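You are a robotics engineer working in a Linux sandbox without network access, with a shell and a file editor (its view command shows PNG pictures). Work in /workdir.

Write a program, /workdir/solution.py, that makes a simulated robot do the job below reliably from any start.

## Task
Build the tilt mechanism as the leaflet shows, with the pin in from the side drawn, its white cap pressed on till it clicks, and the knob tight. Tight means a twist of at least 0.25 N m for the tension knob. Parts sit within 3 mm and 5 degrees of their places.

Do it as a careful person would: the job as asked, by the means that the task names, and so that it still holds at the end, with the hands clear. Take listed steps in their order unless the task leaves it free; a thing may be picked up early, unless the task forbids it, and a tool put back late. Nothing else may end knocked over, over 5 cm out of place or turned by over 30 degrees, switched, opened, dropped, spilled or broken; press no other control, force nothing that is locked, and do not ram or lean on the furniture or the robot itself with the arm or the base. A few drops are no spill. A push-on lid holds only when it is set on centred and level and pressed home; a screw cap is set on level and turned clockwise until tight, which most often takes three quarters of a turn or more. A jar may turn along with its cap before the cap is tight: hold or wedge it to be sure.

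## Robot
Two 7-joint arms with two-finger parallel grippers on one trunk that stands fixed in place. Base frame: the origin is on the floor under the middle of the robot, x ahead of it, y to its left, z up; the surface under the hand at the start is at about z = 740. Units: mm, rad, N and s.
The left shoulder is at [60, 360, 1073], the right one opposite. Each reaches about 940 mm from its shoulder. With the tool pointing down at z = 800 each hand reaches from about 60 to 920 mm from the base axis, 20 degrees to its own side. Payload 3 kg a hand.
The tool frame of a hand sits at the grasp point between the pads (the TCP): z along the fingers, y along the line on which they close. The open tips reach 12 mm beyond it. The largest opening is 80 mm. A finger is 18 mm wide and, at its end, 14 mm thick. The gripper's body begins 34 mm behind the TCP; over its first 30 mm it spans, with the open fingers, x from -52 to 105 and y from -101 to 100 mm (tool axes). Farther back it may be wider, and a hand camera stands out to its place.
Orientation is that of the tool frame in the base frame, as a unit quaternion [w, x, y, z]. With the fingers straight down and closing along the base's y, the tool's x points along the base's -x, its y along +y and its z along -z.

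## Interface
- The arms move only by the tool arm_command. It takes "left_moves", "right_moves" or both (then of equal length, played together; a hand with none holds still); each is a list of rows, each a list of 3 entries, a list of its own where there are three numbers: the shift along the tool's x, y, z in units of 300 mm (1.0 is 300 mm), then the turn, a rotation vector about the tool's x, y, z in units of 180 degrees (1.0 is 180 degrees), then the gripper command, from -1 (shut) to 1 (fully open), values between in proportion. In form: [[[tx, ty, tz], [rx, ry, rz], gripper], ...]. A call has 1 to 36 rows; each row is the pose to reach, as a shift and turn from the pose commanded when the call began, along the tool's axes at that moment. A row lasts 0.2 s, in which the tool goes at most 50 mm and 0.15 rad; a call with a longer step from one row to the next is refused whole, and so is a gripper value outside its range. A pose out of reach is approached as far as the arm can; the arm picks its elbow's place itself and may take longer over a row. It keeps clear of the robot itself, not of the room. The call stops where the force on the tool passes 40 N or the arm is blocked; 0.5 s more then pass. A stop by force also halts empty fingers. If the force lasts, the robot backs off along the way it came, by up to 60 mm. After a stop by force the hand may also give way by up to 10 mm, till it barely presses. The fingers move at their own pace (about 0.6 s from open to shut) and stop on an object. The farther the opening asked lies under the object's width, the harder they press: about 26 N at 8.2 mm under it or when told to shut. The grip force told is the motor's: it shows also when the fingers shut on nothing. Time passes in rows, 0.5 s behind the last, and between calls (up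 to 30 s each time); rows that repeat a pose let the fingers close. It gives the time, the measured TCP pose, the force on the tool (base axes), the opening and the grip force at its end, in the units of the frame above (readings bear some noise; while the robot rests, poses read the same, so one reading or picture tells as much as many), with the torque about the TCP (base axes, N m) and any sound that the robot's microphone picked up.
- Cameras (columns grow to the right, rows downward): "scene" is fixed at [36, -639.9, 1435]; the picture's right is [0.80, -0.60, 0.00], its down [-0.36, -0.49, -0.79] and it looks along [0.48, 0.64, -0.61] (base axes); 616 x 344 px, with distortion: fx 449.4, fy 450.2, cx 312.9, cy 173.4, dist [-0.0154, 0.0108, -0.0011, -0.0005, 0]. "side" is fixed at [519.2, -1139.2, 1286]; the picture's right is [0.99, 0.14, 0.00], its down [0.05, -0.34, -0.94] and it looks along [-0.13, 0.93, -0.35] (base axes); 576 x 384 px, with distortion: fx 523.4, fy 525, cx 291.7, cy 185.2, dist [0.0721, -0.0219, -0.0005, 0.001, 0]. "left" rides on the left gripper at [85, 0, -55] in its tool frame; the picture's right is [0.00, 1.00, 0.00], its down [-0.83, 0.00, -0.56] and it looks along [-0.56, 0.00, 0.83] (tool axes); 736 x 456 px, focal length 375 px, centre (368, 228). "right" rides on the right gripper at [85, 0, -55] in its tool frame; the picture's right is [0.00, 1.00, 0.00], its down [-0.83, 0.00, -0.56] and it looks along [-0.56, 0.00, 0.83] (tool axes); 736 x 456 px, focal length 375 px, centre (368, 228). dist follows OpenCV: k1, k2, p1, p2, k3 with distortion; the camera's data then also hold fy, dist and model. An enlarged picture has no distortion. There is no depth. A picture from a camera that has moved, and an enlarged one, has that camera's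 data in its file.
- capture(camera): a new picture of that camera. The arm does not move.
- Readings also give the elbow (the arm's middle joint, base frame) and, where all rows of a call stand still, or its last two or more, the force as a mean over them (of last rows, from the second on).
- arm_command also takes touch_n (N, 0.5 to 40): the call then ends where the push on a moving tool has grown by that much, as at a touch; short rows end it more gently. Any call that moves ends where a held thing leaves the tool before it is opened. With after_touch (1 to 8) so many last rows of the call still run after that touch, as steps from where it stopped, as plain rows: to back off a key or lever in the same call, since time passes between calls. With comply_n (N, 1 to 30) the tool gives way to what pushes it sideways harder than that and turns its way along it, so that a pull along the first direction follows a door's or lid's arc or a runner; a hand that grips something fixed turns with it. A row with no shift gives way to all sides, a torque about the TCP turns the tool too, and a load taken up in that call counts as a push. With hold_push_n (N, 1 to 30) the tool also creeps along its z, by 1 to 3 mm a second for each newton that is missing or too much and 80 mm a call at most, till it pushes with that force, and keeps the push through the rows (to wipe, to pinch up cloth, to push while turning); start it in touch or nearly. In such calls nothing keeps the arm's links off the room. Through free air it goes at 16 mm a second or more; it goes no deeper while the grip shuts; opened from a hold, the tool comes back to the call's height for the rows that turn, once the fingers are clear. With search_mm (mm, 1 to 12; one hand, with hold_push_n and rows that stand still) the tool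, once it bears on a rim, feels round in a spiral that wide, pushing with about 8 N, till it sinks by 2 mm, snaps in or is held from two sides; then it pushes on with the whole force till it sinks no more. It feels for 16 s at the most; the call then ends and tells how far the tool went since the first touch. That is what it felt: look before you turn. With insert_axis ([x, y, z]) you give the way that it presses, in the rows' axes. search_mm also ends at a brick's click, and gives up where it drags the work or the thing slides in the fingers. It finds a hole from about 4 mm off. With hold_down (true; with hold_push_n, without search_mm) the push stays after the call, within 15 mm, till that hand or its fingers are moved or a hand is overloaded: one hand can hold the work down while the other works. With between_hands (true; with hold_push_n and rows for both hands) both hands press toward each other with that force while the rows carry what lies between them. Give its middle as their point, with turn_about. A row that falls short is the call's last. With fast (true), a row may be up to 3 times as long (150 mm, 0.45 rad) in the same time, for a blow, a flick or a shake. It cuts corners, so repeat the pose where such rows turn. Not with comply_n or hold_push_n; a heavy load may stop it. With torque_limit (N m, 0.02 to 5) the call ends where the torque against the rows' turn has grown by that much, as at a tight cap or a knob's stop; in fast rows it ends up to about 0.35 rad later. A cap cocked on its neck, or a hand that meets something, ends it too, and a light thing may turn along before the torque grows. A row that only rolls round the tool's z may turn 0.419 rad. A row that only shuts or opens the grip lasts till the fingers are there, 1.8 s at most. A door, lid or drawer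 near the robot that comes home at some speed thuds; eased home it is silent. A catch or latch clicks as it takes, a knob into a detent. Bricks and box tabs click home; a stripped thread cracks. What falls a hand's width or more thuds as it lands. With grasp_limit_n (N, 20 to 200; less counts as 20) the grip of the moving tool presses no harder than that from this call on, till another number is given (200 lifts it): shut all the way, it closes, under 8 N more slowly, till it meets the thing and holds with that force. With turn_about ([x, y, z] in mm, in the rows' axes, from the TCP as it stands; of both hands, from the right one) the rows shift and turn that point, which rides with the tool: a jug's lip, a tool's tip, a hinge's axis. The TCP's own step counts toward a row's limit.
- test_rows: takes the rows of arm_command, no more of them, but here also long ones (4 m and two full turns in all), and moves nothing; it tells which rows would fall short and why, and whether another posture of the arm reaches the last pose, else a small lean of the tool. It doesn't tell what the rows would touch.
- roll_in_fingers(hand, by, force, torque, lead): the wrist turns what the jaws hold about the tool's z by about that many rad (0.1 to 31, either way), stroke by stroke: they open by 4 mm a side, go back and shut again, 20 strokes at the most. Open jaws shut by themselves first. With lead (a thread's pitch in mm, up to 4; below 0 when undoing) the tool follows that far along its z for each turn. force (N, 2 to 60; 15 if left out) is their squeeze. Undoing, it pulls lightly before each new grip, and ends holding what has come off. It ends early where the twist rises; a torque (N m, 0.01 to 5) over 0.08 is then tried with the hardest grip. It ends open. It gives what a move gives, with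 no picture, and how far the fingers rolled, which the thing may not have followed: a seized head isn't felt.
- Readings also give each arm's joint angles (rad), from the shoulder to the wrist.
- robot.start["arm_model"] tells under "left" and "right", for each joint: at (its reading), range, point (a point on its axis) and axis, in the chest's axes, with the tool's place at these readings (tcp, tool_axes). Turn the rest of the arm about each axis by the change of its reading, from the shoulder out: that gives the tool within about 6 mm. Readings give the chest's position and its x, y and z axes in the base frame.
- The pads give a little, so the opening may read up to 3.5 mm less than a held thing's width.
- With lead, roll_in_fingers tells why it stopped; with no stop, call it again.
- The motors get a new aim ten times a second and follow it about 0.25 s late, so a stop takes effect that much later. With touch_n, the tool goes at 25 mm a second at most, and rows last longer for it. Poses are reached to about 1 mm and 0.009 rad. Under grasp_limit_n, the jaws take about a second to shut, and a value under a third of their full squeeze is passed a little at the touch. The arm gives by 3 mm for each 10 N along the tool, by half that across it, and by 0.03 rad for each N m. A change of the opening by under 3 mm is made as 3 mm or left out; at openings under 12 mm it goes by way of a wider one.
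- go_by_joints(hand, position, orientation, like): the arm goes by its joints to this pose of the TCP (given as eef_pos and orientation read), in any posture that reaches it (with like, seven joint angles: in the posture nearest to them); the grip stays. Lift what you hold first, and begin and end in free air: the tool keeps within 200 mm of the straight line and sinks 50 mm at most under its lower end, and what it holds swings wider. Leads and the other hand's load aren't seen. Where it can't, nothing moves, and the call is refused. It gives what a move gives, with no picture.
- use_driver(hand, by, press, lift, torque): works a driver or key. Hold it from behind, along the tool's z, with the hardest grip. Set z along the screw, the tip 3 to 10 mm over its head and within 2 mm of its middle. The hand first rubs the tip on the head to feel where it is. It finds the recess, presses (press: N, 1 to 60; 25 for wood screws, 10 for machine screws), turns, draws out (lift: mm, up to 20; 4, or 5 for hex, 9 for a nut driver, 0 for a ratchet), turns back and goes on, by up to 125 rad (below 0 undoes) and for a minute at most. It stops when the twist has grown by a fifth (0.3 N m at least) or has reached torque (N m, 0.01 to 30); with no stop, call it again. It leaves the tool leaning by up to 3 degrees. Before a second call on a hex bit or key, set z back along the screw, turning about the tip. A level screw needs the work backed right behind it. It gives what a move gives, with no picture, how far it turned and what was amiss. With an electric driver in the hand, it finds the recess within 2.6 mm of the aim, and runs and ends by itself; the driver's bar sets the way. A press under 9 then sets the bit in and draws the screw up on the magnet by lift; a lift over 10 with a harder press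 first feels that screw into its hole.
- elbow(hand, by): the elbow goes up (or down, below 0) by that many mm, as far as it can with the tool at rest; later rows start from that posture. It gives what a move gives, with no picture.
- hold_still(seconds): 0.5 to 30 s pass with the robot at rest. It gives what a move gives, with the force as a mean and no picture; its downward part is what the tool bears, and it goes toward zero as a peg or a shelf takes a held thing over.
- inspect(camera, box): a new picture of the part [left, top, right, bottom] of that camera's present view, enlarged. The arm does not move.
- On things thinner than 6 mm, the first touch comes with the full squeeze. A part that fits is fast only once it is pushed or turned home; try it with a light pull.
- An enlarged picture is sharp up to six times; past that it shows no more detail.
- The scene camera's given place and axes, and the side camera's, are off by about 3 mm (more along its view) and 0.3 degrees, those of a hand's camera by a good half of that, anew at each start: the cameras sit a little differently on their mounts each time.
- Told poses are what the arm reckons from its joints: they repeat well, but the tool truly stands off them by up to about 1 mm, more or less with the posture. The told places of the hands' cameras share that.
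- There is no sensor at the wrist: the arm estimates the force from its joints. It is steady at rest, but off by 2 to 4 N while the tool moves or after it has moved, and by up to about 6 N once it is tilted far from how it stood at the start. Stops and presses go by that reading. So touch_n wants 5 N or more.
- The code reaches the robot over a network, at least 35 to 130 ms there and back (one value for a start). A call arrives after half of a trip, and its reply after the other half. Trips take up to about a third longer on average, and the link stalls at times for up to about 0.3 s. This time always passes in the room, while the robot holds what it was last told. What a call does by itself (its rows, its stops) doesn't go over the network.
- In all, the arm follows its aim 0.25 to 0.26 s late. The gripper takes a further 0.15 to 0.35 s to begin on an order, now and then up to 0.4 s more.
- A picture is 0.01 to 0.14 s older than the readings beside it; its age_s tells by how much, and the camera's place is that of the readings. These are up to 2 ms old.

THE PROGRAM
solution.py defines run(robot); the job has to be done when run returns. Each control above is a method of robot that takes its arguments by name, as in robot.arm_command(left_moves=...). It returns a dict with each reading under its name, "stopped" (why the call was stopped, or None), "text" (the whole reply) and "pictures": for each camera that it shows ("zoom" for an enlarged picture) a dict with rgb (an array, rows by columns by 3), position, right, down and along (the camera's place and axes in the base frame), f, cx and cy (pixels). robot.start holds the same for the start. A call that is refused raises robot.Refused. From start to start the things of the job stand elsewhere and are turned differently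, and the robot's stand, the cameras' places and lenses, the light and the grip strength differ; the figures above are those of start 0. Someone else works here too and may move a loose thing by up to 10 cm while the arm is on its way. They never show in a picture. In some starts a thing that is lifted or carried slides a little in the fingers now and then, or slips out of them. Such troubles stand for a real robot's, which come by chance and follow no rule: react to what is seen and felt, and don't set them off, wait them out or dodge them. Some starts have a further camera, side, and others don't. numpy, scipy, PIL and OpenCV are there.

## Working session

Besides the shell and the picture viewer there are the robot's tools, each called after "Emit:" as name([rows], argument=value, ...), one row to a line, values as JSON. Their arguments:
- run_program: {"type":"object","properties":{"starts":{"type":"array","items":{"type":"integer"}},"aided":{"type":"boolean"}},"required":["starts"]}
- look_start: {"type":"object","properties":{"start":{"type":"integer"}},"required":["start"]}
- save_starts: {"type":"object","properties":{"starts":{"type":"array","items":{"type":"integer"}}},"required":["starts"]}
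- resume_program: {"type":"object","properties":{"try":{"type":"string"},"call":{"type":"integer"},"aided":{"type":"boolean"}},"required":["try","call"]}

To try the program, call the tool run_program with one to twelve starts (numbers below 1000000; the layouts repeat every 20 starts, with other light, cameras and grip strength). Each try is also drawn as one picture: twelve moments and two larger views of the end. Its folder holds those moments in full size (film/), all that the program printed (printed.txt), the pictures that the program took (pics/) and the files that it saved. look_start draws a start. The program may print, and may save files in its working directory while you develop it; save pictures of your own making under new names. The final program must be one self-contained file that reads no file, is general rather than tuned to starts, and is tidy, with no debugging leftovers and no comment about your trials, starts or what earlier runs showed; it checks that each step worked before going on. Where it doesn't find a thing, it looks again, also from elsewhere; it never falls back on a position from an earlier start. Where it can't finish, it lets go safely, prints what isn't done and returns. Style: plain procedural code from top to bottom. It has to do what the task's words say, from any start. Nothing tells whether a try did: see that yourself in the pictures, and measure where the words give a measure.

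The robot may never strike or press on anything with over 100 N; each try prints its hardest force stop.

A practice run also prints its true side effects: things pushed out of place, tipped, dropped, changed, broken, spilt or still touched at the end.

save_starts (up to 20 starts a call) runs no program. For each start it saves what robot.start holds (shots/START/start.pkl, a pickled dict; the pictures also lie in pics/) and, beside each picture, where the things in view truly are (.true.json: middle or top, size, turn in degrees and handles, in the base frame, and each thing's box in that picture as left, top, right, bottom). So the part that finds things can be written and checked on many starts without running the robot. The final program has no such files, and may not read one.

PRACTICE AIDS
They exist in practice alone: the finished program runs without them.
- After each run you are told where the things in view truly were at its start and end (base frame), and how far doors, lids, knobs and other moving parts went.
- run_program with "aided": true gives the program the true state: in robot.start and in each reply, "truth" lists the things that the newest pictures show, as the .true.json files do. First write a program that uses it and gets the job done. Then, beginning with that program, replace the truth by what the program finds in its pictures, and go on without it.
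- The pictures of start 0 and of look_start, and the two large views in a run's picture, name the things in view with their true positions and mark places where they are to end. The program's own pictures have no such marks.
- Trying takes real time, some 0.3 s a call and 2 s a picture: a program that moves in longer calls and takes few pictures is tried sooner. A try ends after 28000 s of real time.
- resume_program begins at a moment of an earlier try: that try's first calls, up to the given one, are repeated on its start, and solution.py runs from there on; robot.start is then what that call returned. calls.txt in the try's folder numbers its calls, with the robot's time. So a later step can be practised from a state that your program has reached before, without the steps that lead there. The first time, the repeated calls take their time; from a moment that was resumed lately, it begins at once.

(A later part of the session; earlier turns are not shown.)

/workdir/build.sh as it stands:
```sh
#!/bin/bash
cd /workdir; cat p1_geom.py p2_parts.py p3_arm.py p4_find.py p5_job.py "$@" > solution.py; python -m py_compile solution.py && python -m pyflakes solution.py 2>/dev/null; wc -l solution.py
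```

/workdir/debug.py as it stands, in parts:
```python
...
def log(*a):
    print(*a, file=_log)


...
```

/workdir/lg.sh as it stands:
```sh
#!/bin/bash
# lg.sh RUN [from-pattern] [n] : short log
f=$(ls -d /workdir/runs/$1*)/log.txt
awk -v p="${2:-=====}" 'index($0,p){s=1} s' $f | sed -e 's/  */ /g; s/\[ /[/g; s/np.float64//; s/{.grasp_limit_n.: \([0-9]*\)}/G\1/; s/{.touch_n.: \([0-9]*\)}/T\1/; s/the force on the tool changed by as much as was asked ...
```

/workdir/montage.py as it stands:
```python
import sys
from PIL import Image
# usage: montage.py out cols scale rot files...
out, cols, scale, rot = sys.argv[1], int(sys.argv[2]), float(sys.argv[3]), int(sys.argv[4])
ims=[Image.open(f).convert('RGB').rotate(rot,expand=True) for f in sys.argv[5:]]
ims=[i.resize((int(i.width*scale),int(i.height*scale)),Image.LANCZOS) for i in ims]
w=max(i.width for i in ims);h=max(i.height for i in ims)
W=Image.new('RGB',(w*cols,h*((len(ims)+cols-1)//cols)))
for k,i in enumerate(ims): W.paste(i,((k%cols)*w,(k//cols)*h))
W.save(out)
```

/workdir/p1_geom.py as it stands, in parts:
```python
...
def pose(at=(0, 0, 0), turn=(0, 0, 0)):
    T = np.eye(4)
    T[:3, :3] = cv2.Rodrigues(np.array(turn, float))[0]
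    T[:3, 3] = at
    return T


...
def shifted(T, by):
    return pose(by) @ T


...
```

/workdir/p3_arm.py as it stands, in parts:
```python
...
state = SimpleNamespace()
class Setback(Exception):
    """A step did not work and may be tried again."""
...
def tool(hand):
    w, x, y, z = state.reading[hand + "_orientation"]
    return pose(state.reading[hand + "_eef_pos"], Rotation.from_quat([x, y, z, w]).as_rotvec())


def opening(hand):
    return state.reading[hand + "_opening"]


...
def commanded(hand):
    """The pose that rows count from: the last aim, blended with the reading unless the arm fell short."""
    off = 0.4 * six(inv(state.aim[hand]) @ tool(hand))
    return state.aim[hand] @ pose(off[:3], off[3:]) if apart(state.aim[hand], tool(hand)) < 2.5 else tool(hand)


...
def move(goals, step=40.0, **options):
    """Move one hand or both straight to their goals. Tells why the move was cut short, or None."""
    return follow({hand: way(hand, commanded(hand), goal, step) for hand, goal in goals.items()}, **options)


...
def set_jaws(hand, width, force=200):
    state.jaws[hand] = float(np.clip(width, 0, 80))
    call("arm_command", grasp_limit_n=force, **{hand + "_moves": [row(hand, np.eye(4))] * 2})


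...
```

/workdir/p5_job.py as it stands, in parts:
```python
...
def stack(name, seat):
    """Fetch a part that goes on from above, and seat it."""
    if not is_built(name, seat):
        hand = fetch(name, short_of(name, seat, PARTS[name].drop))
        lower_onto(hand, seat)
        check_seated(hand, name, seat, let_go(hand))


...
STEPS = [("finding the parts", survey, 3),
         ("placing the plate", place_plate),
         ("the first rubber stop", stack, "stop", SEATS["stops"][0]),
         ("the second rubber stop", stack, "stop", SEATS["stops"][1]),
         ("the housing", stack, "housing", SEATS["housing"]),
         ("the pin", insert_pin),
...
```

```bash
cd /workdir && cat > inject.py <<'E'


# ================= development only: practice drops.  /workdir/inject.txt: one line per run, "name:phase[:share] ... [stop=N]"
import fcntl, inspect
with open("/workdir/inject.txt", "r+") as _f:
    fcntl.flock(_f, fcntl.LOCK_EX)
    _lines = _f.read().strip().split("\n")
    _f.seek(0); _f.truncate(); _f.write("\n".join(_lines[1:]) + "\n")
_todo = [w.split(":") for w in _lines[0].split() if ":" in w]
print("INJECT", _lines[0])
for w in _lines[0].split():
    if w.startswith("stop="):
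        STEPS[:] = STEPS[:int(w[5:])]
    if w == "noturn":
        def straddle_knob(hand):
            raise SystemExit
_follow = follow


def follow(ways, **options):
    names = [f.function for f in inspect.stack()[1:6]]
    phase = ("lift" if "rise" in names else "mid" if names[0] == "travel" else
             "hover" if "creep" in names else "low" if names[0] == "move" and names[1] in ("lower_onto", "slide_in") else "")
    for hand, poses in ways.items():
        job = next((j for j in _todo if hand in state.held and j[0] == state.held[hand].name and j[1] == phase), None)
        if job and "clear_hands" not in names:
            _todo.remove(job)
            log("##### INJECT", job)
            k = max(1, int(len(poses) * float((job + [0.5])[2])))
            held = state.held.pop(hand)
            if k > 1:
                _follow({hand: poses[:k - 1]}, **options)
            if len(job) > 3:
                back = tool(hand)
                move({hand: shifted(back @ pose(turn=(0, -float(job[3]), 0)), (0, 0, 25))})
                set_jaws(hand, opening(hand) + 20)
                move({hand: shifted(tool(hand), (0, 0, 40))})
                move({hand: shifted(back, (0, 0, 60))})
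            else:
                state.jaws[hand] = min(80, opening(hand) + 8)
                _follow({hand: (poses[k - 1:] + poses[-1:] * 3)[:3]}, **options)
            state.slipped[held.name] = hand, tool(hand) @ held.pose
            raise Setback(f"the {held.name} was dropped for practice")
    return _follow(ways, **options)
E
cat > inject.txt <<'E'
stop:mid:0.9 pin:mid:0.5 cap:mid:0.7 cup:hover spring:mid:0.8 cover:hover knob:mid:0.9 noturn
plate:mid housing:mid:0.95 pin:hover cap:hover cup:mid:0.85 spring:hover cover:mid:0.9 knob:hover noturn
pin:low:0.9 cap:lift cup:mid:0.1:1.4 spring:mid:0.1:1.2 cover:mid:0.1:1.4 knob:mid:0.1:1.4 noturn
E
./build.sh debug.py inject.py
```

```text
1621 solution.py
```

Emit:
run_program(starts=[46,41,43])

```text
start 46: the program ran to its end; ended at 784 s after 597 calls; force stops 1, the hardest at 40 N; side effects: none; picture: runs/028_start46/film.png
truly, at the start (base frame, mm): seat plate middle [421.0, -86.0, 791.0], turned -122.0 degrees; rubber stop middle [531.0, 292.0, 745.0], turned -7.0 degrees; rubber stop middle [372.0, 167.0, 745.0], turned -29.0 degrees; rocker housing middle [495.0, 132.0, 770.0], turned -105.0 degrees; pivot pin middle [444.0, 252.0, 770.0], turned 0.0 degrees; spring cup middle [509.0, -306.0, 745.0], turned -158.0 degrees; tilt spring middle [310.0, -278.0, 760.0], turned 174.0 degrees; spring cover middle [602.0, -218.0, 753.0], turned -93.0 degrees; pin cap middle [357.0, -240.0, 769.0], turned 180.0 degrees; tension knob middle [497.0, -385.0, 754.0], turned -140.0 degrees; leaflet middle [782.0, -44.0, 873.0], turned -102.0 degrees
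truly, at the end (base frame, mm): seat plate middle [492.0, -59.0, 791.0], turned -90.0 degrees; rubber stop middle [571.0, -58.0, 752.0], turned 37.0 degrees; rubber stop middle [426.0, -59.0, 752.0], turned 11.0 degrees; rocker housing middle [498.0, -59.0, 787.0], turned -90.0 degrees; pivot pin middle [492.0, -58.0, 770.0], turned 0.0 degrees; spring cup middle [542.0, -59.0, 790.0], turned -144.0 degrees; tilt spring middle [290.0, -230.0, 756.0], turned -97.0 degrees; spring cover middle [602.0, -218.0, 753.0], turned -93.0 degrees; pin cap middle [492.0, -98.0, 770.0], turned -180.0 degrees; tension knob middle [498.0, -384.0, 754.0], turned -144.0 degrees; masking tape middle [825.0, -490.0, 752.0], turned -90.0 degrees; folding rule middle [845.0, 360.0, 757.0], turned -80.0 degrees
INJECT pin:low:0.9 cap:lift cup:mid:0.1:1.4 spring:mid:0.1:1.2 cover:mid:0.1:1.4 knob:mid:0.1:1.4 noturn
the second rubber stop: the stop has slipped out of the fingers
the pin: the pin was dropped for practice
the pin: the pin is not in its seat
the cap: the cap was dropped for practice
the cap: go_by_joints was refused: it found no way there; nothing moved
the cap: the cap is not under the hand
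the cup: the cup was dropped for practice
the spring: the spring was dropped for practice
the spring: the left hand falls short
the spring: the left hand falls short
the spring: the left hand falls short
the spring: the left hand falls short
the spring: the left hand falls short
the spring: the left hand falls short
the spring: the left hand falls short
Not done: the spring, the cover, the knob

start 41: the program ran to its end; ended at 885 s after 668 calls; force stops 0; side effects: none; picture: runs/028_start41/film.png
truly, at the start (base frame, mm): seat plate middle [518.0, 115.0, 791.0], turned 14.0 degrees; rubber stop middle [432.0, 471.0, 745.0], turned -79.0 degrees; rubber stop middle [460.0, 373.0, 745.0], turned -99.0 degrees; rocker housing middle [688.0, 368.0, 770.0], turned 28.0 degrees; pivot pin middle [545.0, 402.0, 770.0], turned 0.0 degrees; spring cup middle [529.0, -71.0, 745.0], turned -143.0 degrees; tilt spring middle [402.0, -84.0, 760.0], turned 25.0 degrees; spring cover middle [540.0, -257.0, 753.0], turned 57.0 degrees; pin cap middle [457.0, -90.0, 769.0], turned 180.0 degrees; tension knob middle [631.0, -118.0, 754.0], turned -170.0 degrees; leaflet middle [870.0, -2.0, 873.0], turned -90.0 degrees
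truly, at the end (base frame, mm): seat plate middle [589.0, 90.0, 791.0], turned -89.0 degrees; rubber stop middle [523.0, 89.0, 752.0], turned 66.0 degrees; rubber stop middle [668.0, 91.0, 752.0], turned -82.0 degrees; rocker housing middle [595.0, 90.0, 787.0], turned -89.0 degrees; pivot pin middle [589.0, 91.0, 770.0], turned 180.0 degrees; spring cup middle [639.0, 91.0, 790.0], turned -113.0 degrees; tilt spring middle [639.0, 90.0, 808.0], turned 82.0 degrees; spring cover middle [639.0, 91.0, 817.0], turned 75.0 degrees; pin cap middle [589.0, 50.0, 770.0], turned 180.0 degrees; tension knob middle [639.0, 90.0, 850.0], turned 151.0 degrees; leaflet middle [870.0, -2.0, 873.0], turned -90.0 degrees
INJECT stop:mid:0.9 pin:mid:0.5 cap:mid:0.7 cup:hover spring:mid:0.8 cover:hover knob:mid:0.9 noturn
the first rubber stop: the stop was dropped for practice
the second rubber stop: the left hand was stopped: stopped in row 5 (left hand): the force on the tool changed by as much as was asked; the commanded pose now lies on the row's line, as far along as the tool got
the second rubber stop: the left hand was stopped: stopped in row 5 (left hand): the force on the tool changed by as much as was asked; the commanded pose now lies on the row's line, as far along as the tool got
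the second rubber stop: the left hand was stopped: stopped in row 5 (left hand): the force on the tool changed by as much as was asked; the commanded pose now lies on the row's line, as far along as the tool got
the second rubber stop: the left hand was stopped: stopped in row 5 (left hand): the force on the tool changed by as much as was asked; the commanded pose now lies on the row's line, as far along as the tool got
the pin: the pin was dropped for practice
the cap: the cap was dropped for practice
the cap: the cap is not in its seat
the cup: the cup was dropped for practice
the spring: the spring was dropped for practice
the cover: the cover was dropped for practice
the knob: the knob was dropped for practice
the knob: the knob is not in its seat

start 43: the program ran to its end; ended at 547 s after 428 calls; force stops 0; side effects: none; picture: runs/028_start43/film.png
truly, at the start (base frame, mm): seat plate middle [585.0, 72.0, 791.0], turned -1.0 degrees; rubber stop middle [474.0, 86.0, 745.0], turned -68.0 degrees; rubber stop middle [499.0, 255.0, 745.0], turned 161.0 degrees; rocker housing middle [713.0, 359.0, 770.0], turned -150.0 degrees; pivot pin middle [595.0, 352.0, 770.0], turned 0.0 degrees; spring cup middle [594.0, -132.0, 745.0], turned -74.0 degrees; tilt spring middle [688.0, -101.0, 760.0], turned 147.0 degrees; spring cover middle [718.0, -166.0, 753.0], turned 88.0 degrees; pin cap middle [507.0, -140.0, 769.0], turned 180.0 degrees; tension knob middle [585.0, -239.0, 754.0], turned 11.0 degrees
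truly, at the end (base frame, mm): seat plate middle [631.0, 40.0, 791.0], turned -90.0 degrees; rubber stop middle [564.0, 40.0, 752.0], turned -68.0 degrees; rubber stop middle [710.0, 40.0, 752.0], turned -138.0 degrees; rocker housing middle [588.0, 141.0, 769.0], turned 97.0 degrees; pivot pin middle [595.0, 352.0, 770.0], turned 0.0 degrees; spring cup middle [594.0, -132.0, 745.0], turned -74.0 degrees; tilt spring middle [688.0, -101.0, 760.0], turned 147.0 degrees; spring cover middle [718.0, -166.0, 753.0], turned 88.0 degrees; pin cap middle [507.0, -140.0, 769.0], turned 180.0 degrees; tension knob middle [585.0, -239.0, 754.0], turned 11.0 degrees
INJECT plate:mid housing:mid:0.95 pin:hover cap:hover cup:mid:0.85 spring:hover cover:mid:0.9 knob:hover noturn
placing the plate: the plate was dropped for practice
the housing: the housing was dropped for practice
the housing: the housing is not in its seat
the housing: the housing is nowhere to be seen
the housing: the housing is nowhere to be seen
the housing: the housing is nowhere to be seen
the housing: the housing is nowhere to be seen
the housing: the housing is nowhere to be seen
the housing: the housing is nowhere to be seen
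Not done: the housing, the pin, the cap, the cup, the spring, the cover, the knob
```

```bash
cd /workdir && W=230 ./lg.sh 028_start41 "===== the second" 62; echo ......; W=330 ./lg.sh 028_start46 "===== the spring" 200 | grep -v "^ see" | sed -n '14,48p'
```

```text
===== the second rubber stop after call 84
 [85 t=101] l 7 [668.8 91.3 1060.6] yaw -0 F [1.5 0.3 -0.7] o 34.9 g 0.0 
 [86 t=102] r 1 [542. -289.7 1059.5] yaw 0 F [1.2 -1. -0.7] o 79.9 g 0.1 
 [87 t=103] l 4 [620.6 190.4 1060.3] yaw -0 F [0.7 -0.4 0.3] o 34.9 g 0.1 
 [87 t=103] r 4 [620.2 -189.8 1059.7] yaw 0 F [1.7 -0.5 0.1] o 79.9 g 0.0 
 see 026 l stop 0.69 at [638.07 141.21 746.74] yaw 0.0 moved [-0.93 2.21 3.74 -0.11 -0.14 -0. ] [47.41 50.38 3.9 -0.11 -0.14 0.22]
 plan stop left ready cost 5.54 [638.07 141.21 746.74] up [0. 0. 1.] gap 4.8 tilt -0.00 last None
 [91 t=106] r 4 [539.6 -289.1 1050. ] yaw 0 F [1.8 -0.1 0.6] o 79.9 g 0.0 
 [92 t=110] l 14 [635.3 150.4 866.4] yaw -99 F [0.2 1.2 -0.2] o 79.9 g 0.0 
 [93 t=111] l 3 [638.3 141.4 865.6] yaw -120 F [0.5 0. 0.2] o 79.9 g 0.1 
 see 027 l stop 0.45 at [639.47 140.4 745.97] yaw 0.0 moved [1.39 -0.81 -0.77 -0.05 -0.06 0. ] [48.8 49.58 3.13 -0.05 -0.06 0.22]
 see 028 l stop 0.45 at [637.65 138.39 740.89] yaw 0.0 moved [-1.35 2.39 -2.11 -0.1 -0. 0. ] [46.99 47.57 -1.94 -0.1 -0. 0.22]
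 see 029 l stop 0.96 0.97/205 0.96/208 0.96/208 up [-0.32 0.03 0.95] at [641.02 138.76 746.53] yaw 135.3 moved [3.91 4.48 6.53 -20.9 10.84 133.59] [50.36 47.95 3.69 -20.94 10.81 133.81]
 see 030 l stop 0.95 up [-0.32 0.03 0.95] at [641.05 138.77 746.56] yaw 135.3 moved [0.03 0.1 -0.24 -0.09 0.11 -0. ] [50.39 47.96 3.73 -21.12 10.76 133.81]
 plan stop left RELAY cost 19.44 [641.05 138.77 746.56] up [-0.32 0.03 0.95] gap 0.0 tilt -0.20 last 0.12471643326449239
 [99 t=117] l 10 [640.6 140. 866.5] yaw -50 F [-0.3 -0.3 1.2] o 79.9 g 0.1 
 see 031 l stop 0.97 up [-0.32 0.03 0.95] at [640.54 139. 746.3 ] yaw 135.3 moved [0.58 0.19 -0.1 0.14 0.18 -0. ] [49.88 48.18 3.46 -21.26 11.02 133.76]
 plan stop left RELAY cost 19.42 [640.54 139. 746.3 ] up [-0.32 0.03 0.95] gap 0.0 tilt -0.00 last 0.3281178197525892
 [102 t=119] l 2 [640.5 140. 866.4] yaw -50 F [-0.3 0. 1.1] o 37.8 g 0.0 G200 
 [103 t=123] l 5 [640.8 140.4 795.7] yaw -50 F [1.9 -0.1 3.5] o 37.6 g 0.1 T12 stopped in row 5 (left hand): TOUCH
!!!!! SETBACK the left hand was stopped: stopped in row 5 (left hand): TOUCH
 [104 t=125] l 2 [640.9 141. 795.6] yaw -50 F [3.9 1.1 2.9] o 41.2 g 0.1 G200 
 [105 t=126] l 2 [639.9 140.6 865.3] yaw -50 F [-0.5 -0.2 -0.1] o 41.6 g 0.1 
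 [106 t=127] l 2 [639.8 140.2 865.5] yaw -50 F [-0.2 -0.1 0.6] o 79.6 g 0.1 G200 
 [107 t=128] r 2 [539.8 -289. 1049.9] yaw 0 F [1.2 -0.1 0.1] o 79.9 g 0.0 G200 
 [108 t=129] r 2 [539.8 -289. 1049.9] yaw 0 F [1.2 -0.1 0.1] o 79.9 g 0.1 G200 
 plan stop left RELAY cost 19.42 [640.54 139. 746.3 ] up [-0.32 0.03 0.95] gap 0.0 tilt -0.00 last 0.3281178197525892
 [109 t=130] l 4 [638.6 139.5 865.5] yaw -50 F [0.1 0.3 0.3] o 79.6 g 0.0 
 see 032 l stop 0.98 up [-0.32 0.02 0.95] at [640.32 139.01 746.51] yaw 135.3 moved [0.09 0.15 0.25 -0.29 -0.05 -0. ] [49.66 48.2 3.67 -21.34 10.65 133.81]
 plan stop left RELAY cost 19.41 [640.32 139.01 746.51] up [-0.32 0.02 0.95] gap 0.0 tilt -0.20 last 0.12678969103070215
 [112 t=132] l 2 [638.5 139.6 865.3] yaw -50 F [-0.4 0. 0.6] o 37.6 g 0.1 G200 
 [113 t=136] l 5 [640.7 141.6 794.4] yaw -49 F [1.7 1.8 2.7] o 37.3 g 0.0 T12 stopped in row 5 (left hand): TOUCH
!!!!! SETBACK the left hand was stopped: stopped in row 5 (left hand): TOUCH
 [114 t=137] l 2 [640.9 141.9 794.6] yaw -49 F [5.3 2.3 2.7] o 40.7 g 0.1 G200 
 [115 t=138] l 2 [639.1 140.5 864.8] yaw -49 F [0.3 0.1 0.4] o 41.2 g 0.0 
 [116 t=139] l 2 [639. 140.3 865.2] yaw -49 F [0. 0.1 0.6] o 79.9 g 0.1 G200 
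 [117 t=140] r 2 [539.8 -289.1 1049.9] yaw 0 F [1.1 -0.4 0.5] o 79.9 g 0.1 G200 
 [118 t=141] r 2 [539.8 -289.1 1049.9] yaw 0 F [1.1 -0.3 0.6] o 79.9 g 0.0 G200 
 plan stop left RELAY cost 19.41 [640.32 139.01 746.51] up [-0.32 0.02 0.95] gap 0.0 tilt -0.20 last 0.12678969103070215
 [119 t=142] l 3 [639.2 139.9 865.8] yaw -50 F [-0.1 0. 1.8] o 79.9 g 0.0 
 see 033 l stop 0.97 up [-0.32 0.02 0.95] at [639.48 138.74 746.41] yaw 135.3 moved [0.41 0.79 0.02 -0.35 -0.18 -0. ] [48.82 47.92 3.58 -21.31 10.16 133.9 ]
 plan stop left RELAY cost 19.42 [639.48 138.74 746.41] up [-0.32 0.02 0.95] gap 0.0 tilt -0.00 last 0.32331833597311094
 [122 t=145] l 2 [639.5 140.2 865.9] yaw -49 F [-0.3 -0.2 1.8] o 38.2 g 0.0 G200 
 [123 t=149] l 5 [640.5 139.9 794.3] yaw -48 F [4.6 1.8 1.5] o 37.8 g 0.1 T12 stopped in row 5 (left hand): TOUCH
!!!!! SETBACK the left hand was stopped: stopped in row 5 (left hand): TOUCH
 [124 t=150] l 2 [640.9 140.7 794.5] yaw -48 F [7.5 0.4 1.2] o 41.2 g 0.0 G200 
 [125 t=151] l 2 [638.4 139.6 863.6] yaw -48 F [1. -0.3 -0.2] o 41.8 g 0.0 
 [126 t=152] l 2 [638.4 139.7 864.4] yaw -48 F [0.5 -0.7 0. ] o 79.7 g 0.0 G200 
 [127 t=153] r 2 [539.8 -289.1 1049.9] yaw 0 F [0.7 -0.4 0.3] o 79.9 g 0.0 G200 
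 [128 t=154] r 2 [539.8 -289.1 1049.9] yaw 0 F [0.6 -0.4 0.2] o 79.9 g 0.0 G200 
 plan stop left RELAY cost 19.41 [639.48 138.74 746.41] up [-0.32 0.02 0.95] gap 0.0 tilt -0.00 last 0.32331833597311094
 [129 t=156] l 4 [638.7 139.5 866.4] yaw -48 F [0.6 0.1 0.8] o 79.7 g 0.0 
 see 034 l stop 0.97 up [-0.31 0.01 0.95] at [638.43 138.27 746.19] yaw 135.3 moved [0.47 1.06 -0.1 -0.34 -0.15 -0. ] [47.77 47.45 3.35 -21.3 9.69 133.98]
 plan stop left RELAY cost 19.43 [638.43 138.27 746.19] up [-0.31 0.01 0.95] gap 0.0 tilt -0.00 last 0.3204345485851123
 [132 t=158] l 2 [638.8 139.5 866.5] yaw -48 F [0.7 0.1 0.7] o 37.4 g 0.0 G200 
 [133 t=162] l 5 [639. 139.9 794.6] yaw -47 F [3.4 2.4 1.6] o 37.3 g 0.0 T12 stopped in row 5 (left hand): TOUCH
!!!!! SETBACK the left hand was stopped: stopped in row 5 (left hand): TOUCH
 [134 t=163] l 2 [639.2 140.3 794.5] yaw -47 F [3.9 3.9 2.5] o 40.7 g 0.1 G200 
 [135 t=164] l 2 [637.1 139.4 864.7] yaw -47 F [0.5 0.1 -1. ] o 41.2 g 0.0 
 [136 t=166] l 2 [637.3 139.4 865. ] yaw -47 F [0.4 0. -0.3] o 79.9 g 0.1 G200 
 [137 t=167] r 2 [539.8 -289.1 1049.9] yaw 0 F [1.1 -0.2 -0.1] o 79.9 g 0.0 G200 
 [138 t=168] r 2 [539.8 -289. 1049.9] yaw 0 F [1.1 -0.1 -0.2] o 79.9 g 0.0 G200 
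......
##### INJECT ['spring', 'mid', '0.1', '1.2']
 [532 t=714] l 10 [310.2 -278.5 830.9] yaw -117 F [0. 5.6 -0.5] o 31.5 g 19.8 stops so far: 1, the hardest at 40 N
 [533 t=716] l 2 [309.4 -279.4 830.9] yaw -117 F [0.3 4.8 0.1] o 51.5 g 0.0 G200 stops so far: 1, the hardest at 40 N
 [534 t=717] l 2 [309.1 -279.1 871.1] yaw -117 F [0.8 6.2 -0.5] o 51.5 g 0.1 stops so far: 1, the hardest at 40 N
 [535 t=720] l 10 [310.3 -278. 865.6] yaw -117 F [0.9 0.5 0. ] o 51.5 g 0.0 stops so far: 1, the hardest at 40 N
!!!!! SETBACK the spring was dropped for practice
 [536 t=721] l 2 [309.9 -278.3 865.5] yaw -117 F [1.1 0.3 0.2] o 55.4 g 0.2 G200 stops so far: 1, the hardest at 40 N
 [537 t=722] l 2 [309.9 -278.3 865.5] yaw -117 F [1.3 0.2 0.3] o 80.1 g 0.0 G200 stops so far: 1, the hardest at 40 N
 [538 t=725] r 2 [540.4 -438.8 1049.5] yaw 0 F [0.3 -0.4 0.5] o 54.9 g 0.2 G200 stops so far: 1, the hardest at 40 N
 [539 t=726] r 2 [540.4 -438.8 1049.5] yaw 0 F [0.2 -0.4 0.5] o 79.8 g 0.0 G200 stops so far: 1, the hardest at 40 N
 [540 t=728] l 5 [310.3 -278.1 1050.5] yaw -117 F [-0.7 1.9 0.2] o 80.1 g 0.1 left hand out of reach, approached as far as the arm can: row 5 (row 5: the arm would meet the other arm; short by 10.0 mm and 0.0 rad) | stops so far: 1, the hardest at 40 N
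 [541 t=729] l 1 [309.8 -278.5 1050.4] yaw -117 F [-0.1 1.9 0.4] o 80.1 g 0.0 left hand out of reach, approached as far as the arm can: row 1 (row 1: the arm would meet the other arm; short by 10.0 mm and 0.0 rad) | stops so far: 1, the hardest at 40 N
 [542 t=730] l 1 [309.8 -278.5 1050.3] yaw -117 F [-0.3 1.8 0.3] o 80.1 g 0.1 left hand out of reach, approached as far as the arm can: row 1 (row 1: the arm would meet the other arm; short by 10.0 mm and 0.0 rad) | stops so far: 1, the hardest at 40 N
 [543 t=730] l 1 [309.8 -278.5 1050.4] yaw -117 F [-0.3 1.9 0.2] o 80.1 g 0.0 left hand out of reach, approached as far as the arm can: row 1 (row 1: the arm would meet the other arm; short by 10.0 mm and 0.0 rad) | stops so far: 1, the hardest at 40 N
!!!!! SETBACK the left hand falls short
 [544 t=731] l 2 [309.8 -278.5 1050.3] yaw -117 F [-0.4 1.9 0.3] o 80.1 g 0.0 G200 stops so far: 1, the hardest at 40 N
 [545 t=732] l 2 [309.8 -278.5 1050.3] yaw -117 F [-0.3 1.7 0.2] o 80.1 g 0.0 G200 stops so far: 1, the hardest at 40 N
 [546 t=733] r 2 [540.4 -438.8 1049.5] yaw 0 F [-0.6 -0.2 0.8] o 79.8 g 0.0 G200 stops so far: 1, the hardest at 40 N
 [547 t=734] r 2 [540.4 -438.8 1049.5] yaw 0 F [-0.6 -0.2 0.8] o 79.8 g 0.0 G200 stops so far: 1, the hardest at 40 N
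 [548 t=735] l 1 [309.8 -278.5 1050.3] yaw -117 F [-0.2 1.7 0.4] o 80.1 g 0.1 left hand out of reach, approached as far as the arm can: row 1 (row 1: the arm would meet the other arm; short by 10.0 mm and 0.0 rad) | stops so far: 1, the hardest at 40 N
 [549 t=736] l 1 [309.8 -278.5 1050.3] yaw -117 F [-0.2 1.7 0.3] o 80.1 g 0.1 left hand out of reach, approached as far as the arm can: row 1 (row 1: the arm would meet the other arm; short by 10.0 mm and 0.0 rad) | stops so far: 1, the hardest at 40 N
 [550 t=737] l 1 [309.8 -278.4 1050.3] yaw -117 F [-0.2 1.8 0.4] o 80.1 g 0.0 left hand out of reach, approached as far as the arm can: row 1 (row 1: the arm would meet the other arm; short by 10.0 mm and 0.0 rad) | stops so far: 1, the hardest at 40 N
 [551 t=738] l 1 [309.8 -278.5 1050.3] yaw -117 F [-0.2 1.8 0.2] o 80.1 g 0.1 left hand out of reach, approached as far as the arm can: row 1 (row 1: the arm would meet the other arm; short by 10.0 mm and 0.0 rad) | stops so far: 1, the hardest at 40 N
!!!!! SETBACK the left hand falls short
 [552 t=739] l 2 [309.8 -278.5 1050.3] yaw -117 F [-0.4 1.6 0.2] o 80.1 g 0.0 G200 stops so far: 1, the hardest at 40 N
 [553 t=740] l 2 [309.8 -278.5 1050.3] yaw -117 F [-0.2 1.7 0.4] o 80.1 g 0.1 G200 stops so far: 1, the hardest at 40 N
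 [554 t=741] r 2 [540.4 -438.8 1049.5] yaw 0 F [-0.5 -0.3 0.7] o 79.8 g 0.2 G200 stops so far: 1, the hardest at 40 N
 [555 t=742] r 2 [540.4 -438.8 1049.5] yaw 0 F [-0.6 -0.3 0.8] o 79.8 g 0.0 G200 stops so far: 1, the hardest at 40 N
 [556 t=743] l 1 [309.8 -278.5 1050.3] yaw -117 F [-0.2 1.7 0.4] o 80.1 g 0.0 left hand out of reach, approached as far as the arm can: row 1 (row 1: the arm would meet the other arm; short by 10.0 mm and 0.0 rad) | stops so far: 1, the hardest at 40 N
 [557 t=744] l 1 [309.8 -278.5 1050.3] yaw -117 F [-0.3 1.7 0.2] o 80.1 g 0.1 left hand out of reach, approached as far as the arm can: row 1 (row 1: the arm would meet the other arm; short by 10.0 mm and 0.0 rad) | stops so far: 1, the hardest at 40 N
 [558 t=744] l 1 [309.8 -278.5 1050.3] yaw -117 F [-0.2 1.8 0.3] o 80.1 g 0.1 left hand out of reach, approached as far as the arm can: row 1 (row 1: the arm would meet the other arm; short by 10.0 mm and 0.0 rad) | stops so far: 1, the hardest at 40 N
 [559 t=745] l 1 [309.8 -278.5 1050.3] yaw -117 F [-0.3 1.8 0.3] o 80.1 g 0.1 left hand out of reach, approached as far as the arm can: row 1 (row 1: the arm would meet the other arm; short by 10.0 mm and 0.0 rad) | stops so far: 1, the hardest at 40 N
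!!!!! SETBACK the left hand falls short
 [560 t=746] l 2 [309.8 -278.5 1050.3] yaw -117 F [-0.3 1.8 0.2] o 80.1 g 0.0 G200 stops so far: 1, the hardest at 40 N
 [561 t=747] l 2 [309.8 -278.5 1050.3] yaw -117 F [-0.1 1.7 0.5] o 80.1 g 0.0 G200 stops so far: 1, the hardest at 40 N
```

View /workdir/runs/028_start43/film.png

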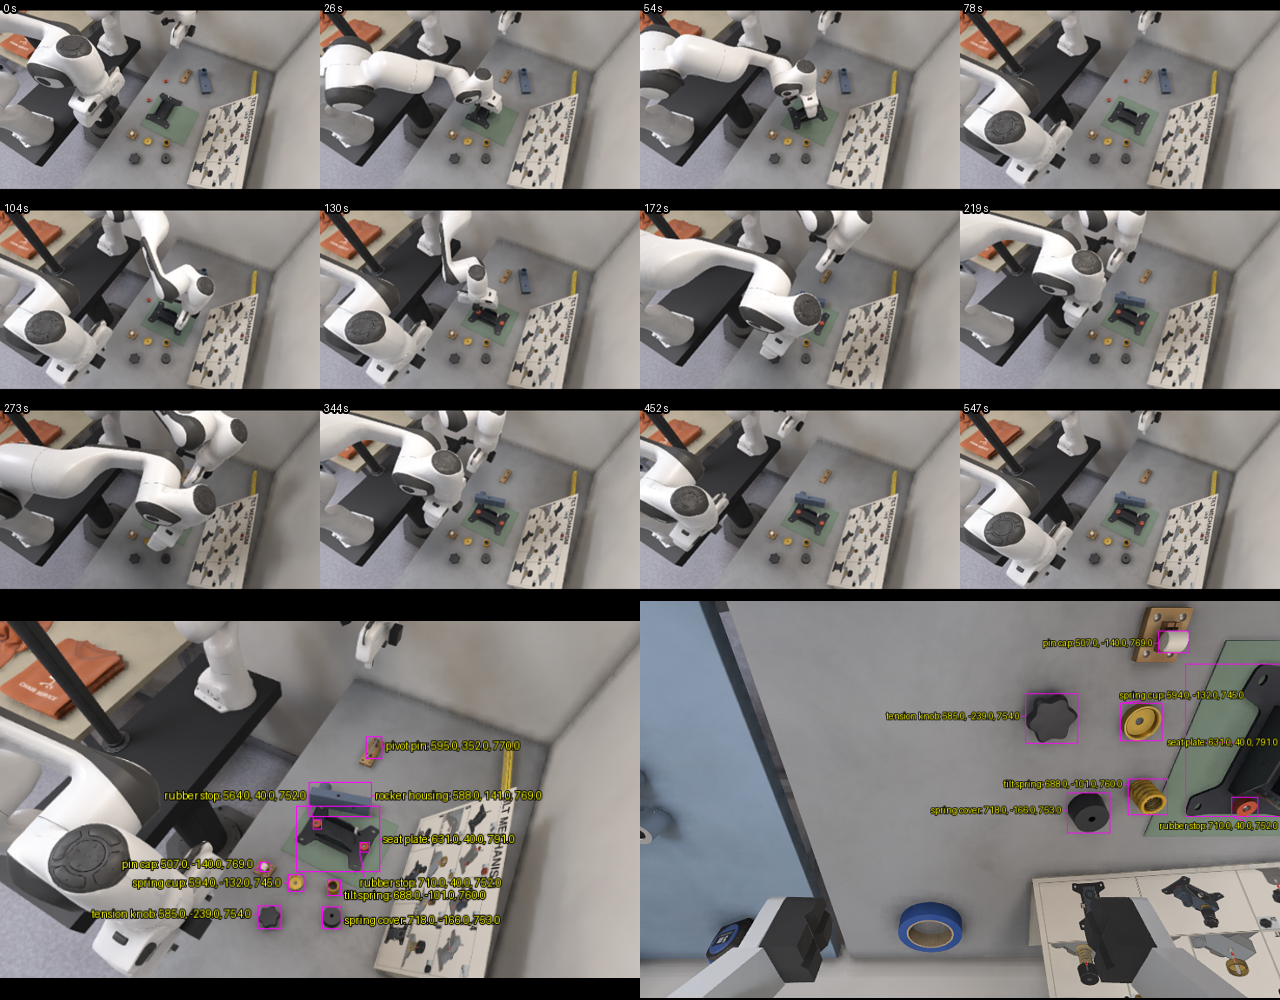

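```bash
cd /workdir && cat > lg2.sh <<'E'
#!/bin/bash
# lg2.sh RUN pattern n : plans, setbacks, stops and sees only
W=400 ./lg.sh "$1" "$2" 2000 | sed -e 's/ | stops so far.*//; s/ stops so far.*//; s/ moved \[[^]]*\]//; s/last \([-0-9]*\.[0-9][0-9]\)[0-9]*/last \1/; s/; the commanded.*//' | grep -E "^(=====|#####|!!!!!| plan)|stopped|out of reach|heard|${X:-^ see}" | cut -c1-${W:-170} | head -${3:-60}
E
chmod +x lg2.sh; ./lg2.sh 028_start46 "===== the pin" 118 | grep -v " plate 0.[89]"
```

```text
===== the pin after call 151
 plan pin left ready cost 2.39 [446.06 281.03 769.54] up [-0. 0. 1.] gap 20.0 tilt -0.33 last None
 see 048 l pin 0.83 0.83/308 0.40/311 at [444.97 280.94 769.79] yaw -89.8 
 see 049 l cap 0.91 0.91/162 0.41/168 0.41/159 at [357.19 -237.63 769.71] yaw 89.6 
 see 050 l cap 0.43 0.43/108 0.28/94 0.24/124 at [295.8 -343.4 767.07] yaw 83.9 
 plan pin left ready cost 2.32 [444.97 280.94 769.79] up [0. 0. 1.] gap 20.0 tilt -0.33 last None
 see 051 l pin 0.88 at [444.51 281.03 770.4 ] yaw -89.9 
 see 053 l pin 0.91 at [491.42 54.55 771.39] yaw -89.1 [-0.5 113.43 27.44 -0.09 -0.07 -89.19]
##### INJECT ['pin', 'low', '0.9']
!!!!! SETBACK the pin was dropped for practice
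 see 055 l pin 0.28 at [490.9 -30.21 771.87] yaw -90.2 [-1.27 28.99 27.78 -2.55 -2.55 -90.28]
 see 056 l pin 0.35 0.35/282 0.35/130 0.29/177 at [491.8 36.52 757.98] yaw -89.8 [-0.22 95.71 13.89 5.37 5.37 -89.8 ]
!!!!! SETBACK the pin is not in its seat
 see 057 l pin 0.14 0.14/311 0.14/281 at [447.74 283.44 769.33] yaw -91.8 
 see 058 l pin 0.74 0.74/204 0.55/295 0.34/287 up [-0.44 0.02 0.9 ] at [486.03 -38.56 706.15] yaw 95.3 [-6.15 20.65 -37.94 -20.49 20.82 93.07]
 see 059 l pin 0.27 0.27/224 0.25/228 0.23/286 up [-0.33 -0. 0.94] at [419.9 258.17 731.89] yaw -0.2 
 see 060 l pin 0.29 0.29/235 0.27/233 0.21/242 at [478.89 297.17 761.18] yaw -179.5 
 see 061 r pin 0.30 0.30/294 0.26/284 0.23/316 up [-0.22 -0. 0.98] at [573.26 -101.31 796.01] yaw -90.4 [80.94 -42.28 51.92 9.75 9.85 -90.14]
 see 062 r pin 0.86 0.86/256 0.73/189 0.50/318 at [490.21 47.54 745.85] yaw -89.8 [-1.79 106.74 1.76 2.13 2.11 -89.87]
 see 063 r pin 0.76 0.76/255 0.62/147 at [491.14 44.53 750.84] yaw -89.9 [-0.87 103.73 6.75 1.99 1.98 -90.06]
 plan pin left ready cost 2.61 [491.14 44.53 750.84] up [-0.04 0. 1. ] gap 20.0 tilt -0.29 last None
 see 064 l pin 0.58 0.58/312 0.37/257 at [491.73 43.01 751.38] yaw -89.6 [-0.29 102.2 7.29 0.9 0.89 -89.73]
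 see 065 l knob 0.21 0.22/259 0.21/297 0.21/253 at [500.09 -353.83 737.78] yaw 23.6 
 see 066 l knob 0.24 0.24/330 0.24/316 0.23/335 at [594.19 -195.26 740.23] yaw -9.7 
 plan pin left ready cost 2.07 [491.73 43.01 751.38] up [0. 0. 1.] gap 20.0 tilt -0.33 last None
 see 067 l pin 0.82 at [491.67 42.99 752.55] yaw -89.7 [-0.34 102.19 8.47 0.46 0.46 -89.8 ]
 see 069 l pin 0.89 at [491.21 43.54 752.41] yaw -89.2 [-0.78 102.15 8.24 0.39 0.39 -89.3 ]
 see 071 l pin 0.96 at [491.9 54.79 772.01] yaw -89.8 [0.06 113.61 27.74 -0.08 0.18 -89.95]
 see 077 l pin 0.91 at [492.63 -29.2 770.88] yaw -90.2 [0.65 29.95 26.87 0.03 0.03 -90.31]
===== the cap after call 226
 plan cap right ready cost 3.17 [357.06 -231.19 770.29] up [0. 0. 1.] gap 11.2 tilt -0.33 last None
 see 078 r cap 0.96 0.96/167 0.67/195 0.48/106 at [356.23 -232.01 769.12] yaw 89.6 
 plan cap right ready cost 2.89 [356.23 -232.01 769.12] up [0. 0. 1.] gap 9.7 tilt -0.33 last None
 see 079 r cap 0.95 at [356.24 -231.85 768.9 ] yaw 89.5 
##### INJECT ['cap', 'lift']
!!!!! SETBACK the cap was dropped for practice
 see 080 l cap 0.26 0.26/159 0.26/136 0.25/167 at [453.51 272.01 745.41] yaw 57.7 
 see 081 l cap 0.37 0.38/140 0.37/156 0.34/161 up [-0.17 0.03 0.99] at [443.51 282.24 746.92] yaw -98.2 
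 see 082 l cap 0.36 0.39/57 0.36/112 0.33/103 at [433.56 -28.23 749.15] yaw 3.1 [-58.42 31. 5.13 0.97 -6.71 3.08]
 see 083 r cap 0.56 0.56/156 0.52/67 0.44/43 at [553.27 -120.5 761.69] yaw -150.3 [61.17 -61.42 17.67 4.91 0.64 -150.35]
 see 084 r cap 0.51 0.51/146 0.25/134 0.23/122 at [553.32 -119.29 751.44] yaw -150.3 [61.23 -60.22 7.42 4.99 0.66 -150.35]
 see 085 r cap 0.58 0.58/158 0.58/157 0.58/156 at [650.74 -230.31 744.52] yaw -105.9 
 see 086 r cap 0.56 0.56/157 0.56/156 0.39/137 at [650.08 -229.92 749.64] yaw -105.9 
 see 087 r cap 0.50 0.50/156 0.50/155 0.50/155 at [618.57 -138.29 747.24] yaw -179.8 
 see 088 r cap 0.50 0.50/156 0.40/129 0.17/127 at [618.52 -139.39 751.94] yaw -179.7 
 see 089 l cap 0.76 0.76/169 0.76/168 0.76/168 up [-1. -0.01 0. ] at [348.28 -160.86 742.51] yaw -35.2 
 see 090 l cap 0.91 0.91/198 0.76/168 0.28/199 up [1. 0. 0.] at [348.15 -161.14 757.95] yaw -160.5 
 see 091 r cap 0.43 0.43/156 0.40/125 0.35/155 at [355.65 -232.03 769.07] yaw 89.9 
 plan cap left RELAY cost 10.31 [348.15 -161.14 757.95] up [1. 0. 0.01] gap 12.1 tilt -0.55 last 1.01
 see 092 l cap 0.90 0.90/195 0.78/167 0.41/195 up [1. 0. 0.] at [346.58 -162.84 757.83] yaw 116.6 
 see 093 l cap 0.39 0.39/153 0.34/127 0.21/189 at [345.54 -242.69 769.93] yaw 179.9 
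 see 094 l knob 0.25 0.25/325 0.21/327 0.21/325 at [487.08 -368.26 738.84] yaw 5.2 
 plan cap left RELAY cost 9.81 [346.58 -162.84 757.83] up [1. 0. 0.] gap 13.6 tilt -0.55 last 1.02
 see 095 l cap 0.97 up [1. 0. 0.01] at [346.1 -162.44 757.86] yaw 100.8 
 [279 t=343] l 3 [345.8 -163.1 758.5] yaw -90 F [-2.8 2.5 3.2] o 22.1 g 0.1 T8 stopped in row 3 (left hand): TOUCH
!!!!! SETBACK go_by_joints was refused: it found no way there; nothing moved
 see 096 l cap 0.92 up [0. -0.19 -0.98] at [318.11 -94.62 784.29] yaw -120.8 
 plan cap right ready cost 3.89 [317.79 -96.92 748.98] up [0. 0. 1.] gap 15.0 tilt -0.33 last None
 see 097 r cap 0.19 0.19/198 0.11/168 0.11/110 at [324.99 -85.52 749.82] yaw 61.1 
 see 098 r cap 0.30 0.30/152 0.30/122 0.18/190 at [369.02 -241.45 769.61] yaw -1.5 
 see 099 r cap 0.73 0.73/153 0.72/156 0.72/156 up [0.86 -0.14 0.5 ] at [352.76 -225.59 756.86] yaw -89.7 
 see 100 r cap 0.68 0.68/155 0.64/154 0.29/128 up [0.86 -0.14 0.5 ] at [352.98 -223.84 757.92] yaw -89.6 
 see 101 r cap 0.97 0.97/168 0.97/167 0.97/167 up [-1. 0. 0.] at [313.48 -110.03 740.4 ] yaw 120.1 
 see 102 r cap 0.96 0.96/168 0.64/197 0.54/152 up [-1. 0. 0.] at [313.46 -110.03 740.37] yaw 123.5 
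 plan cap right RELAY cost 9.93 [313.46 -110.03 740.37] up [-1. 0. 0.] gap 20.0 tilt 0.90 last -0.55
 see 103 r cap 0.93 0.93/121 0.46/156 0.38/121 up [-1. -0. -0.01] at [312.23 -110.32 740.16] yaw -26.5 
 see 104 r cap 0.37 0.38/130 0.37/168 0.37/158 at [353.33 -244.8 769.99] yaw -90.8 
 plan cap right RELAY cost 10.47 [312.23 -110.32 740.16] up [-1. 0. 0.01] gap 18.1 tilt -0.40 last 1.16
 see 105 r cap 0.99 0.99/168 0.61/196 0.50/155 up [-1. 0. 0.] at [312.8 -110.93 740.46] yaw 27.5 
 plan cap right RELAY cost 10.40 [312.8 -110.93 740.46] up [-1. 0. 0.] gap 17.5 tilt -0.40 last 1.16
 see 106 r cap 0.99 up [-1. 0. 0.] at [312.85 -110.77 740.06] yaw 60.5 
 see 107 r cap 0.97 up [-0. -1. -0.01] at [317.69 -5.76 790.39] yaw -119.9 
 plan cap right ready cost 5.67 [318.48 -6.46 748.98] up [0. 0. 1.] gap 3.7 tilt -0.33 last None
 see 108 r cap 0.94 0.94/167 0.71/198 0.58/118 at [320.06 -7.5 749.69] yaw -120.3 
 see 109 r cap 0.55 0.55/76 0.47/68 0.34/119 at [347.28 -238.24 769.88] yaw 175.2 
 plan cap right ready cost 3.06 [347.28 -238.24 769.88] up [0. 0. 1.] gap 20.0 tilt -0.33 last None
 see 110 r cap 0.47 0.47/154 0.36/115 0.32/195 at [354.12 -247.3 771.01] yaw -90.5 
 see 111 r cap 0.64 0.64/154 0.43/118 0.29/195 at [358.4 -247.11 768.21] yaw -90.4 
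 see 112 r cover 0.24 0.24/266 0.21/205 up [0. 0. -1.] at [228.95 -417.34 765.42] yaw -0.0 
 see 113 r cap 0.62 0.62/122 0.62/120 0.61/122 up [0.81 0.14 0.56] at [260.86 -305.55 750.06] yaw -179.3 
 see 114 r cap 0.59 0.59/124 0.43/100 0.26/76 up [0.81 0.15 0.56] at [272.69 -301.8 758.54] yaw -179.5 
 see 115 r cap 0.74 0.74/154 0.70/155 0.70/155 at [338.59 -246.88 737.3 ] yaw -90.6 
 see 116 r cap 0.66 0.66/154 0.43/153 0.41/195 at [344.3 -246.98 745.25] yaw -90.3 
 see 117 r cap 0.60 0.60/153 0.59/153 0.53/111 up [0.19 -0.02 0.98] at [383.54 -224.03 769.14] yaw 89.7 
 see 118 r cap 0.59 0.59/154 0.38/117 0.37/153 up [0.19 -0.02 0.98] at [383.24 -223.93 768.61] yaw 89.8 
 see 119 l cap 0.27 0.27/129 0.25/157 0.25/127 at [457.6 254.84 752.9 ] yaw 89.3 
 see 120 l cap 0.39 0.39/157 0.33/157 0.32/140 up [-0.22 0.03 0.98] at [446.82 280.78 747.8 ] yaw -90.7 
 see 121 r cap 0.60 0.60/156 0.54/156 0.47/59 at [554.33 -124.52 778.14] yaw -150.2 [62.23 -65.45 34.12 4.84 0.64 -150.2 ]
 see 122 r cap 0.54 0.54/156 0.29/156 0.26/141 at [553.93 -123.76 777.86] yaw -150.2 [61.82 -64.69 33.85 4.78 0.62 -150.28]
 see 123 r cap 0.58 0.58/158 0.58/156 0.57/157 at [650.27 -230.09 746.3 ] yaw -105.9 
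 see 124 r cap 0.57 0.57/156 0.56/157 0.29/157 at [649.77 -229.77 749.77] yaw -105.9 
 see 125 r cap 0.49 0.49/156 0.49/156 0.49/156 at [579.99 -169.8 752.91] yaw 89.9 
 see 126 r cap 0.49 0.49/156 0.49/135 0.15/135 at [579.96 -169.59 749.74] yaw 89.9 
 see 127 l cap 0.90 0.90/156 0.90/156 0.89/155 at [321.06 -7.2 749.6 ] yaw -120.3 
 see 128 l cap 0.92 0.92/156 0.70/196 0.47/155 at [321.09 -7.31 749.4 ] yaw -120.2 
 see 129 r cap 0.43 0.43/156 0.38/156 0.37/127 at [355.77 -232.02 769.16] yaw 89.7 
 plan cap right ready cost 5.88 [321.09 -7.31 749.4 ] up [-0. 0. 1.] gap 3.8 tilt -0.33 last None
 see 130 r cap 0.95 0.95/167 0.71/198 0.60/112 at [320.21 -7.64 749.39] yaw -120.3 
 see 131 r cap 0.51 0.51/87 0.50/78 0.36/120 at [365.51 -238.7 769.59] yaw -1.4 
 plan cap right ready cost 5.64 [320.21 -7.64 749.39] up [-0. 0. 1.] gap 3.6 tilt -0.33 last None
 see 132 r cap 0.00 at [319.39 -7.33 749.22] yaw -120.1 
!!!!! SETBACK the cap is not under the hand
 see 133 l cap 0.31 0.31/155 0.27/164 0.26/168 up [-0.25 0. 0.97] at [469.96 242.86 793.59] yaw 0.5 
 see 134 l cap 0.30 0.30/157 0.29/156 0.27/193 up [-0.15 0.02 0.99] at [445.75 280.4 756.88] yaw -104.6 
 see 135 l cap 0.38 0.38/120 0.35/136 0.34/59 at [441.23 -22.29 766.66] yaw -29.8 [-50.74 36.94 22.64 -0.02 -0.07 -29.89]
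 see 136 r cap 0.68 0.68/65 0.53/90 0.52/131 up [-0.15 -0.03 0.99] at [573.89 -127.08 736.25] yaw -82.6 [81.78 -68.03 -7.76 4.52 8.38 -82.35]
 see 137 r cap 0.58 0.58/157 0.58/156 0.57/158 at [649.87 -230.04 749.77] yaw -106.0 
 see 138 r cap 0.58 0.58/156 0.57/157 0.31/158 at [649.89 -230.04 749.57] yaw -105.9 
 see 139 r cap 0.50 0.50/155 0.50/153 0.49/156 at [618.31 -139.92 754.94] yaw -179.7 
```

```bash
cd /workdir && R=runs/028_start46; python montage.py /tmp/m.jpg 4 0.45 0 $R/fit_{064,083,085,099,109,111,131,132}.jpg; grep -B6 -A1 "see 132" $R/log.txt | sed -e 's/  */ /g' | cut -c1-200; grep -m3 -B3 "stops so far" $R/log.txt | head -5 | sed -e 's/  */ /g' | cut -c1-330
```

```text
 [379 t=496] r 5 [329.3 4.9 866. ] yaw -120 F [-0.8 -0.3 -0.1] Mz -0.04 o 79.8 g 0.1 q [ 0.9 0.23 0.04 -3.2 ] Ey -238 
 see 130 r cap 0.95 0.95/167 0.71/198 0.60/112 at [320.21 -7.64 749.39] yaw -120.3 moved [ 0.73 -0.59 -0. 0. -0.01 -0.03] 
 see 131 r cap 0.51 0.51/87 0.50/78 0.36/120 at [ 365.51 -238.7 769.59] yaw -1.4 moved [ -6.73 -8.33 0.59 0.12 0.11 -81.43] 
 plan cap right ready cost 5.64 [320.21 -7.64 749.39] up [-0. 0. 1.] gap 3.6 tilt -0.33 last None
 [383 t=499] r 2 [329.2 4.9 866.2] yaw -120 F [-0.8 -0.4 -0.3] Mz -0.04 o 32.0 g 0.0 q [ 0.9 0.23 0.04 -3.2 ] Ey -238 {'grasp_limit_n': 200} 
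 [384 t=503] r 5 [327.9 5.2 786.1] yaw -120 F [-0.4 0. 0.3] Mz 0.03 o 32.0 g 0.1 q [ 0.89 0.42 0.05 -3.18] Ey -198 {'touch_n': 12} 
 see 132 r cap 0.00 at [319.39 -7.33 749.22] yaw -120.1 moved [ 0.15 -0.87 -0.17 -0. 0. 0.17] 
!!!!! SETBACK the cap is not under the hand
 [478 t=636] r 2 [ 509.2 -305.5 755.1] yaw 60 F [-0.3 -1.3 0.6] Mz 0.04 o 39.0 g 19.0 q [ 0.04 0.45 0.06 -0.83] Ey -347 {'grasp_limit_n': 20} 
 [479 t=637] r 1 [ 509. -305.8 776.5] yaw 60 F [-0.2 -1.4 -1.2] Mz 0.05 o 39.0 g 18.7 q [ 0.02 0.38 0.08 -0.84] Ey -350 
##### INJECT ['cup', 'mid', '0.1', '1.4']
 [480 t=639] r 11 [ 508.8 -304.9 795.3] yaw 60 F [-1.3 -0.6 3.9] Mz -0.02 o 39.0 g 18.7 q [-1.49 1.23 1.01 -1.62] Ey -666 stops so far: 1, the hardest at 40 N | stopped in row 10 (right hand): the force on the tool passed its limit at 40 N (the readings are from after the stop); the commanded pose is now the measured one
 [481 t=641] r 2 [ 508.8 -305.2 795.1] yaw 60 F [-1.5 -1.2 2.8] Mz 0.09 o 59.0 g 0.0 q [-1.49 1.23 1.01 -1.62] Ey -666 {'grasp_limit_n': 200} stops so far: 1, the hardest at 40 N
```

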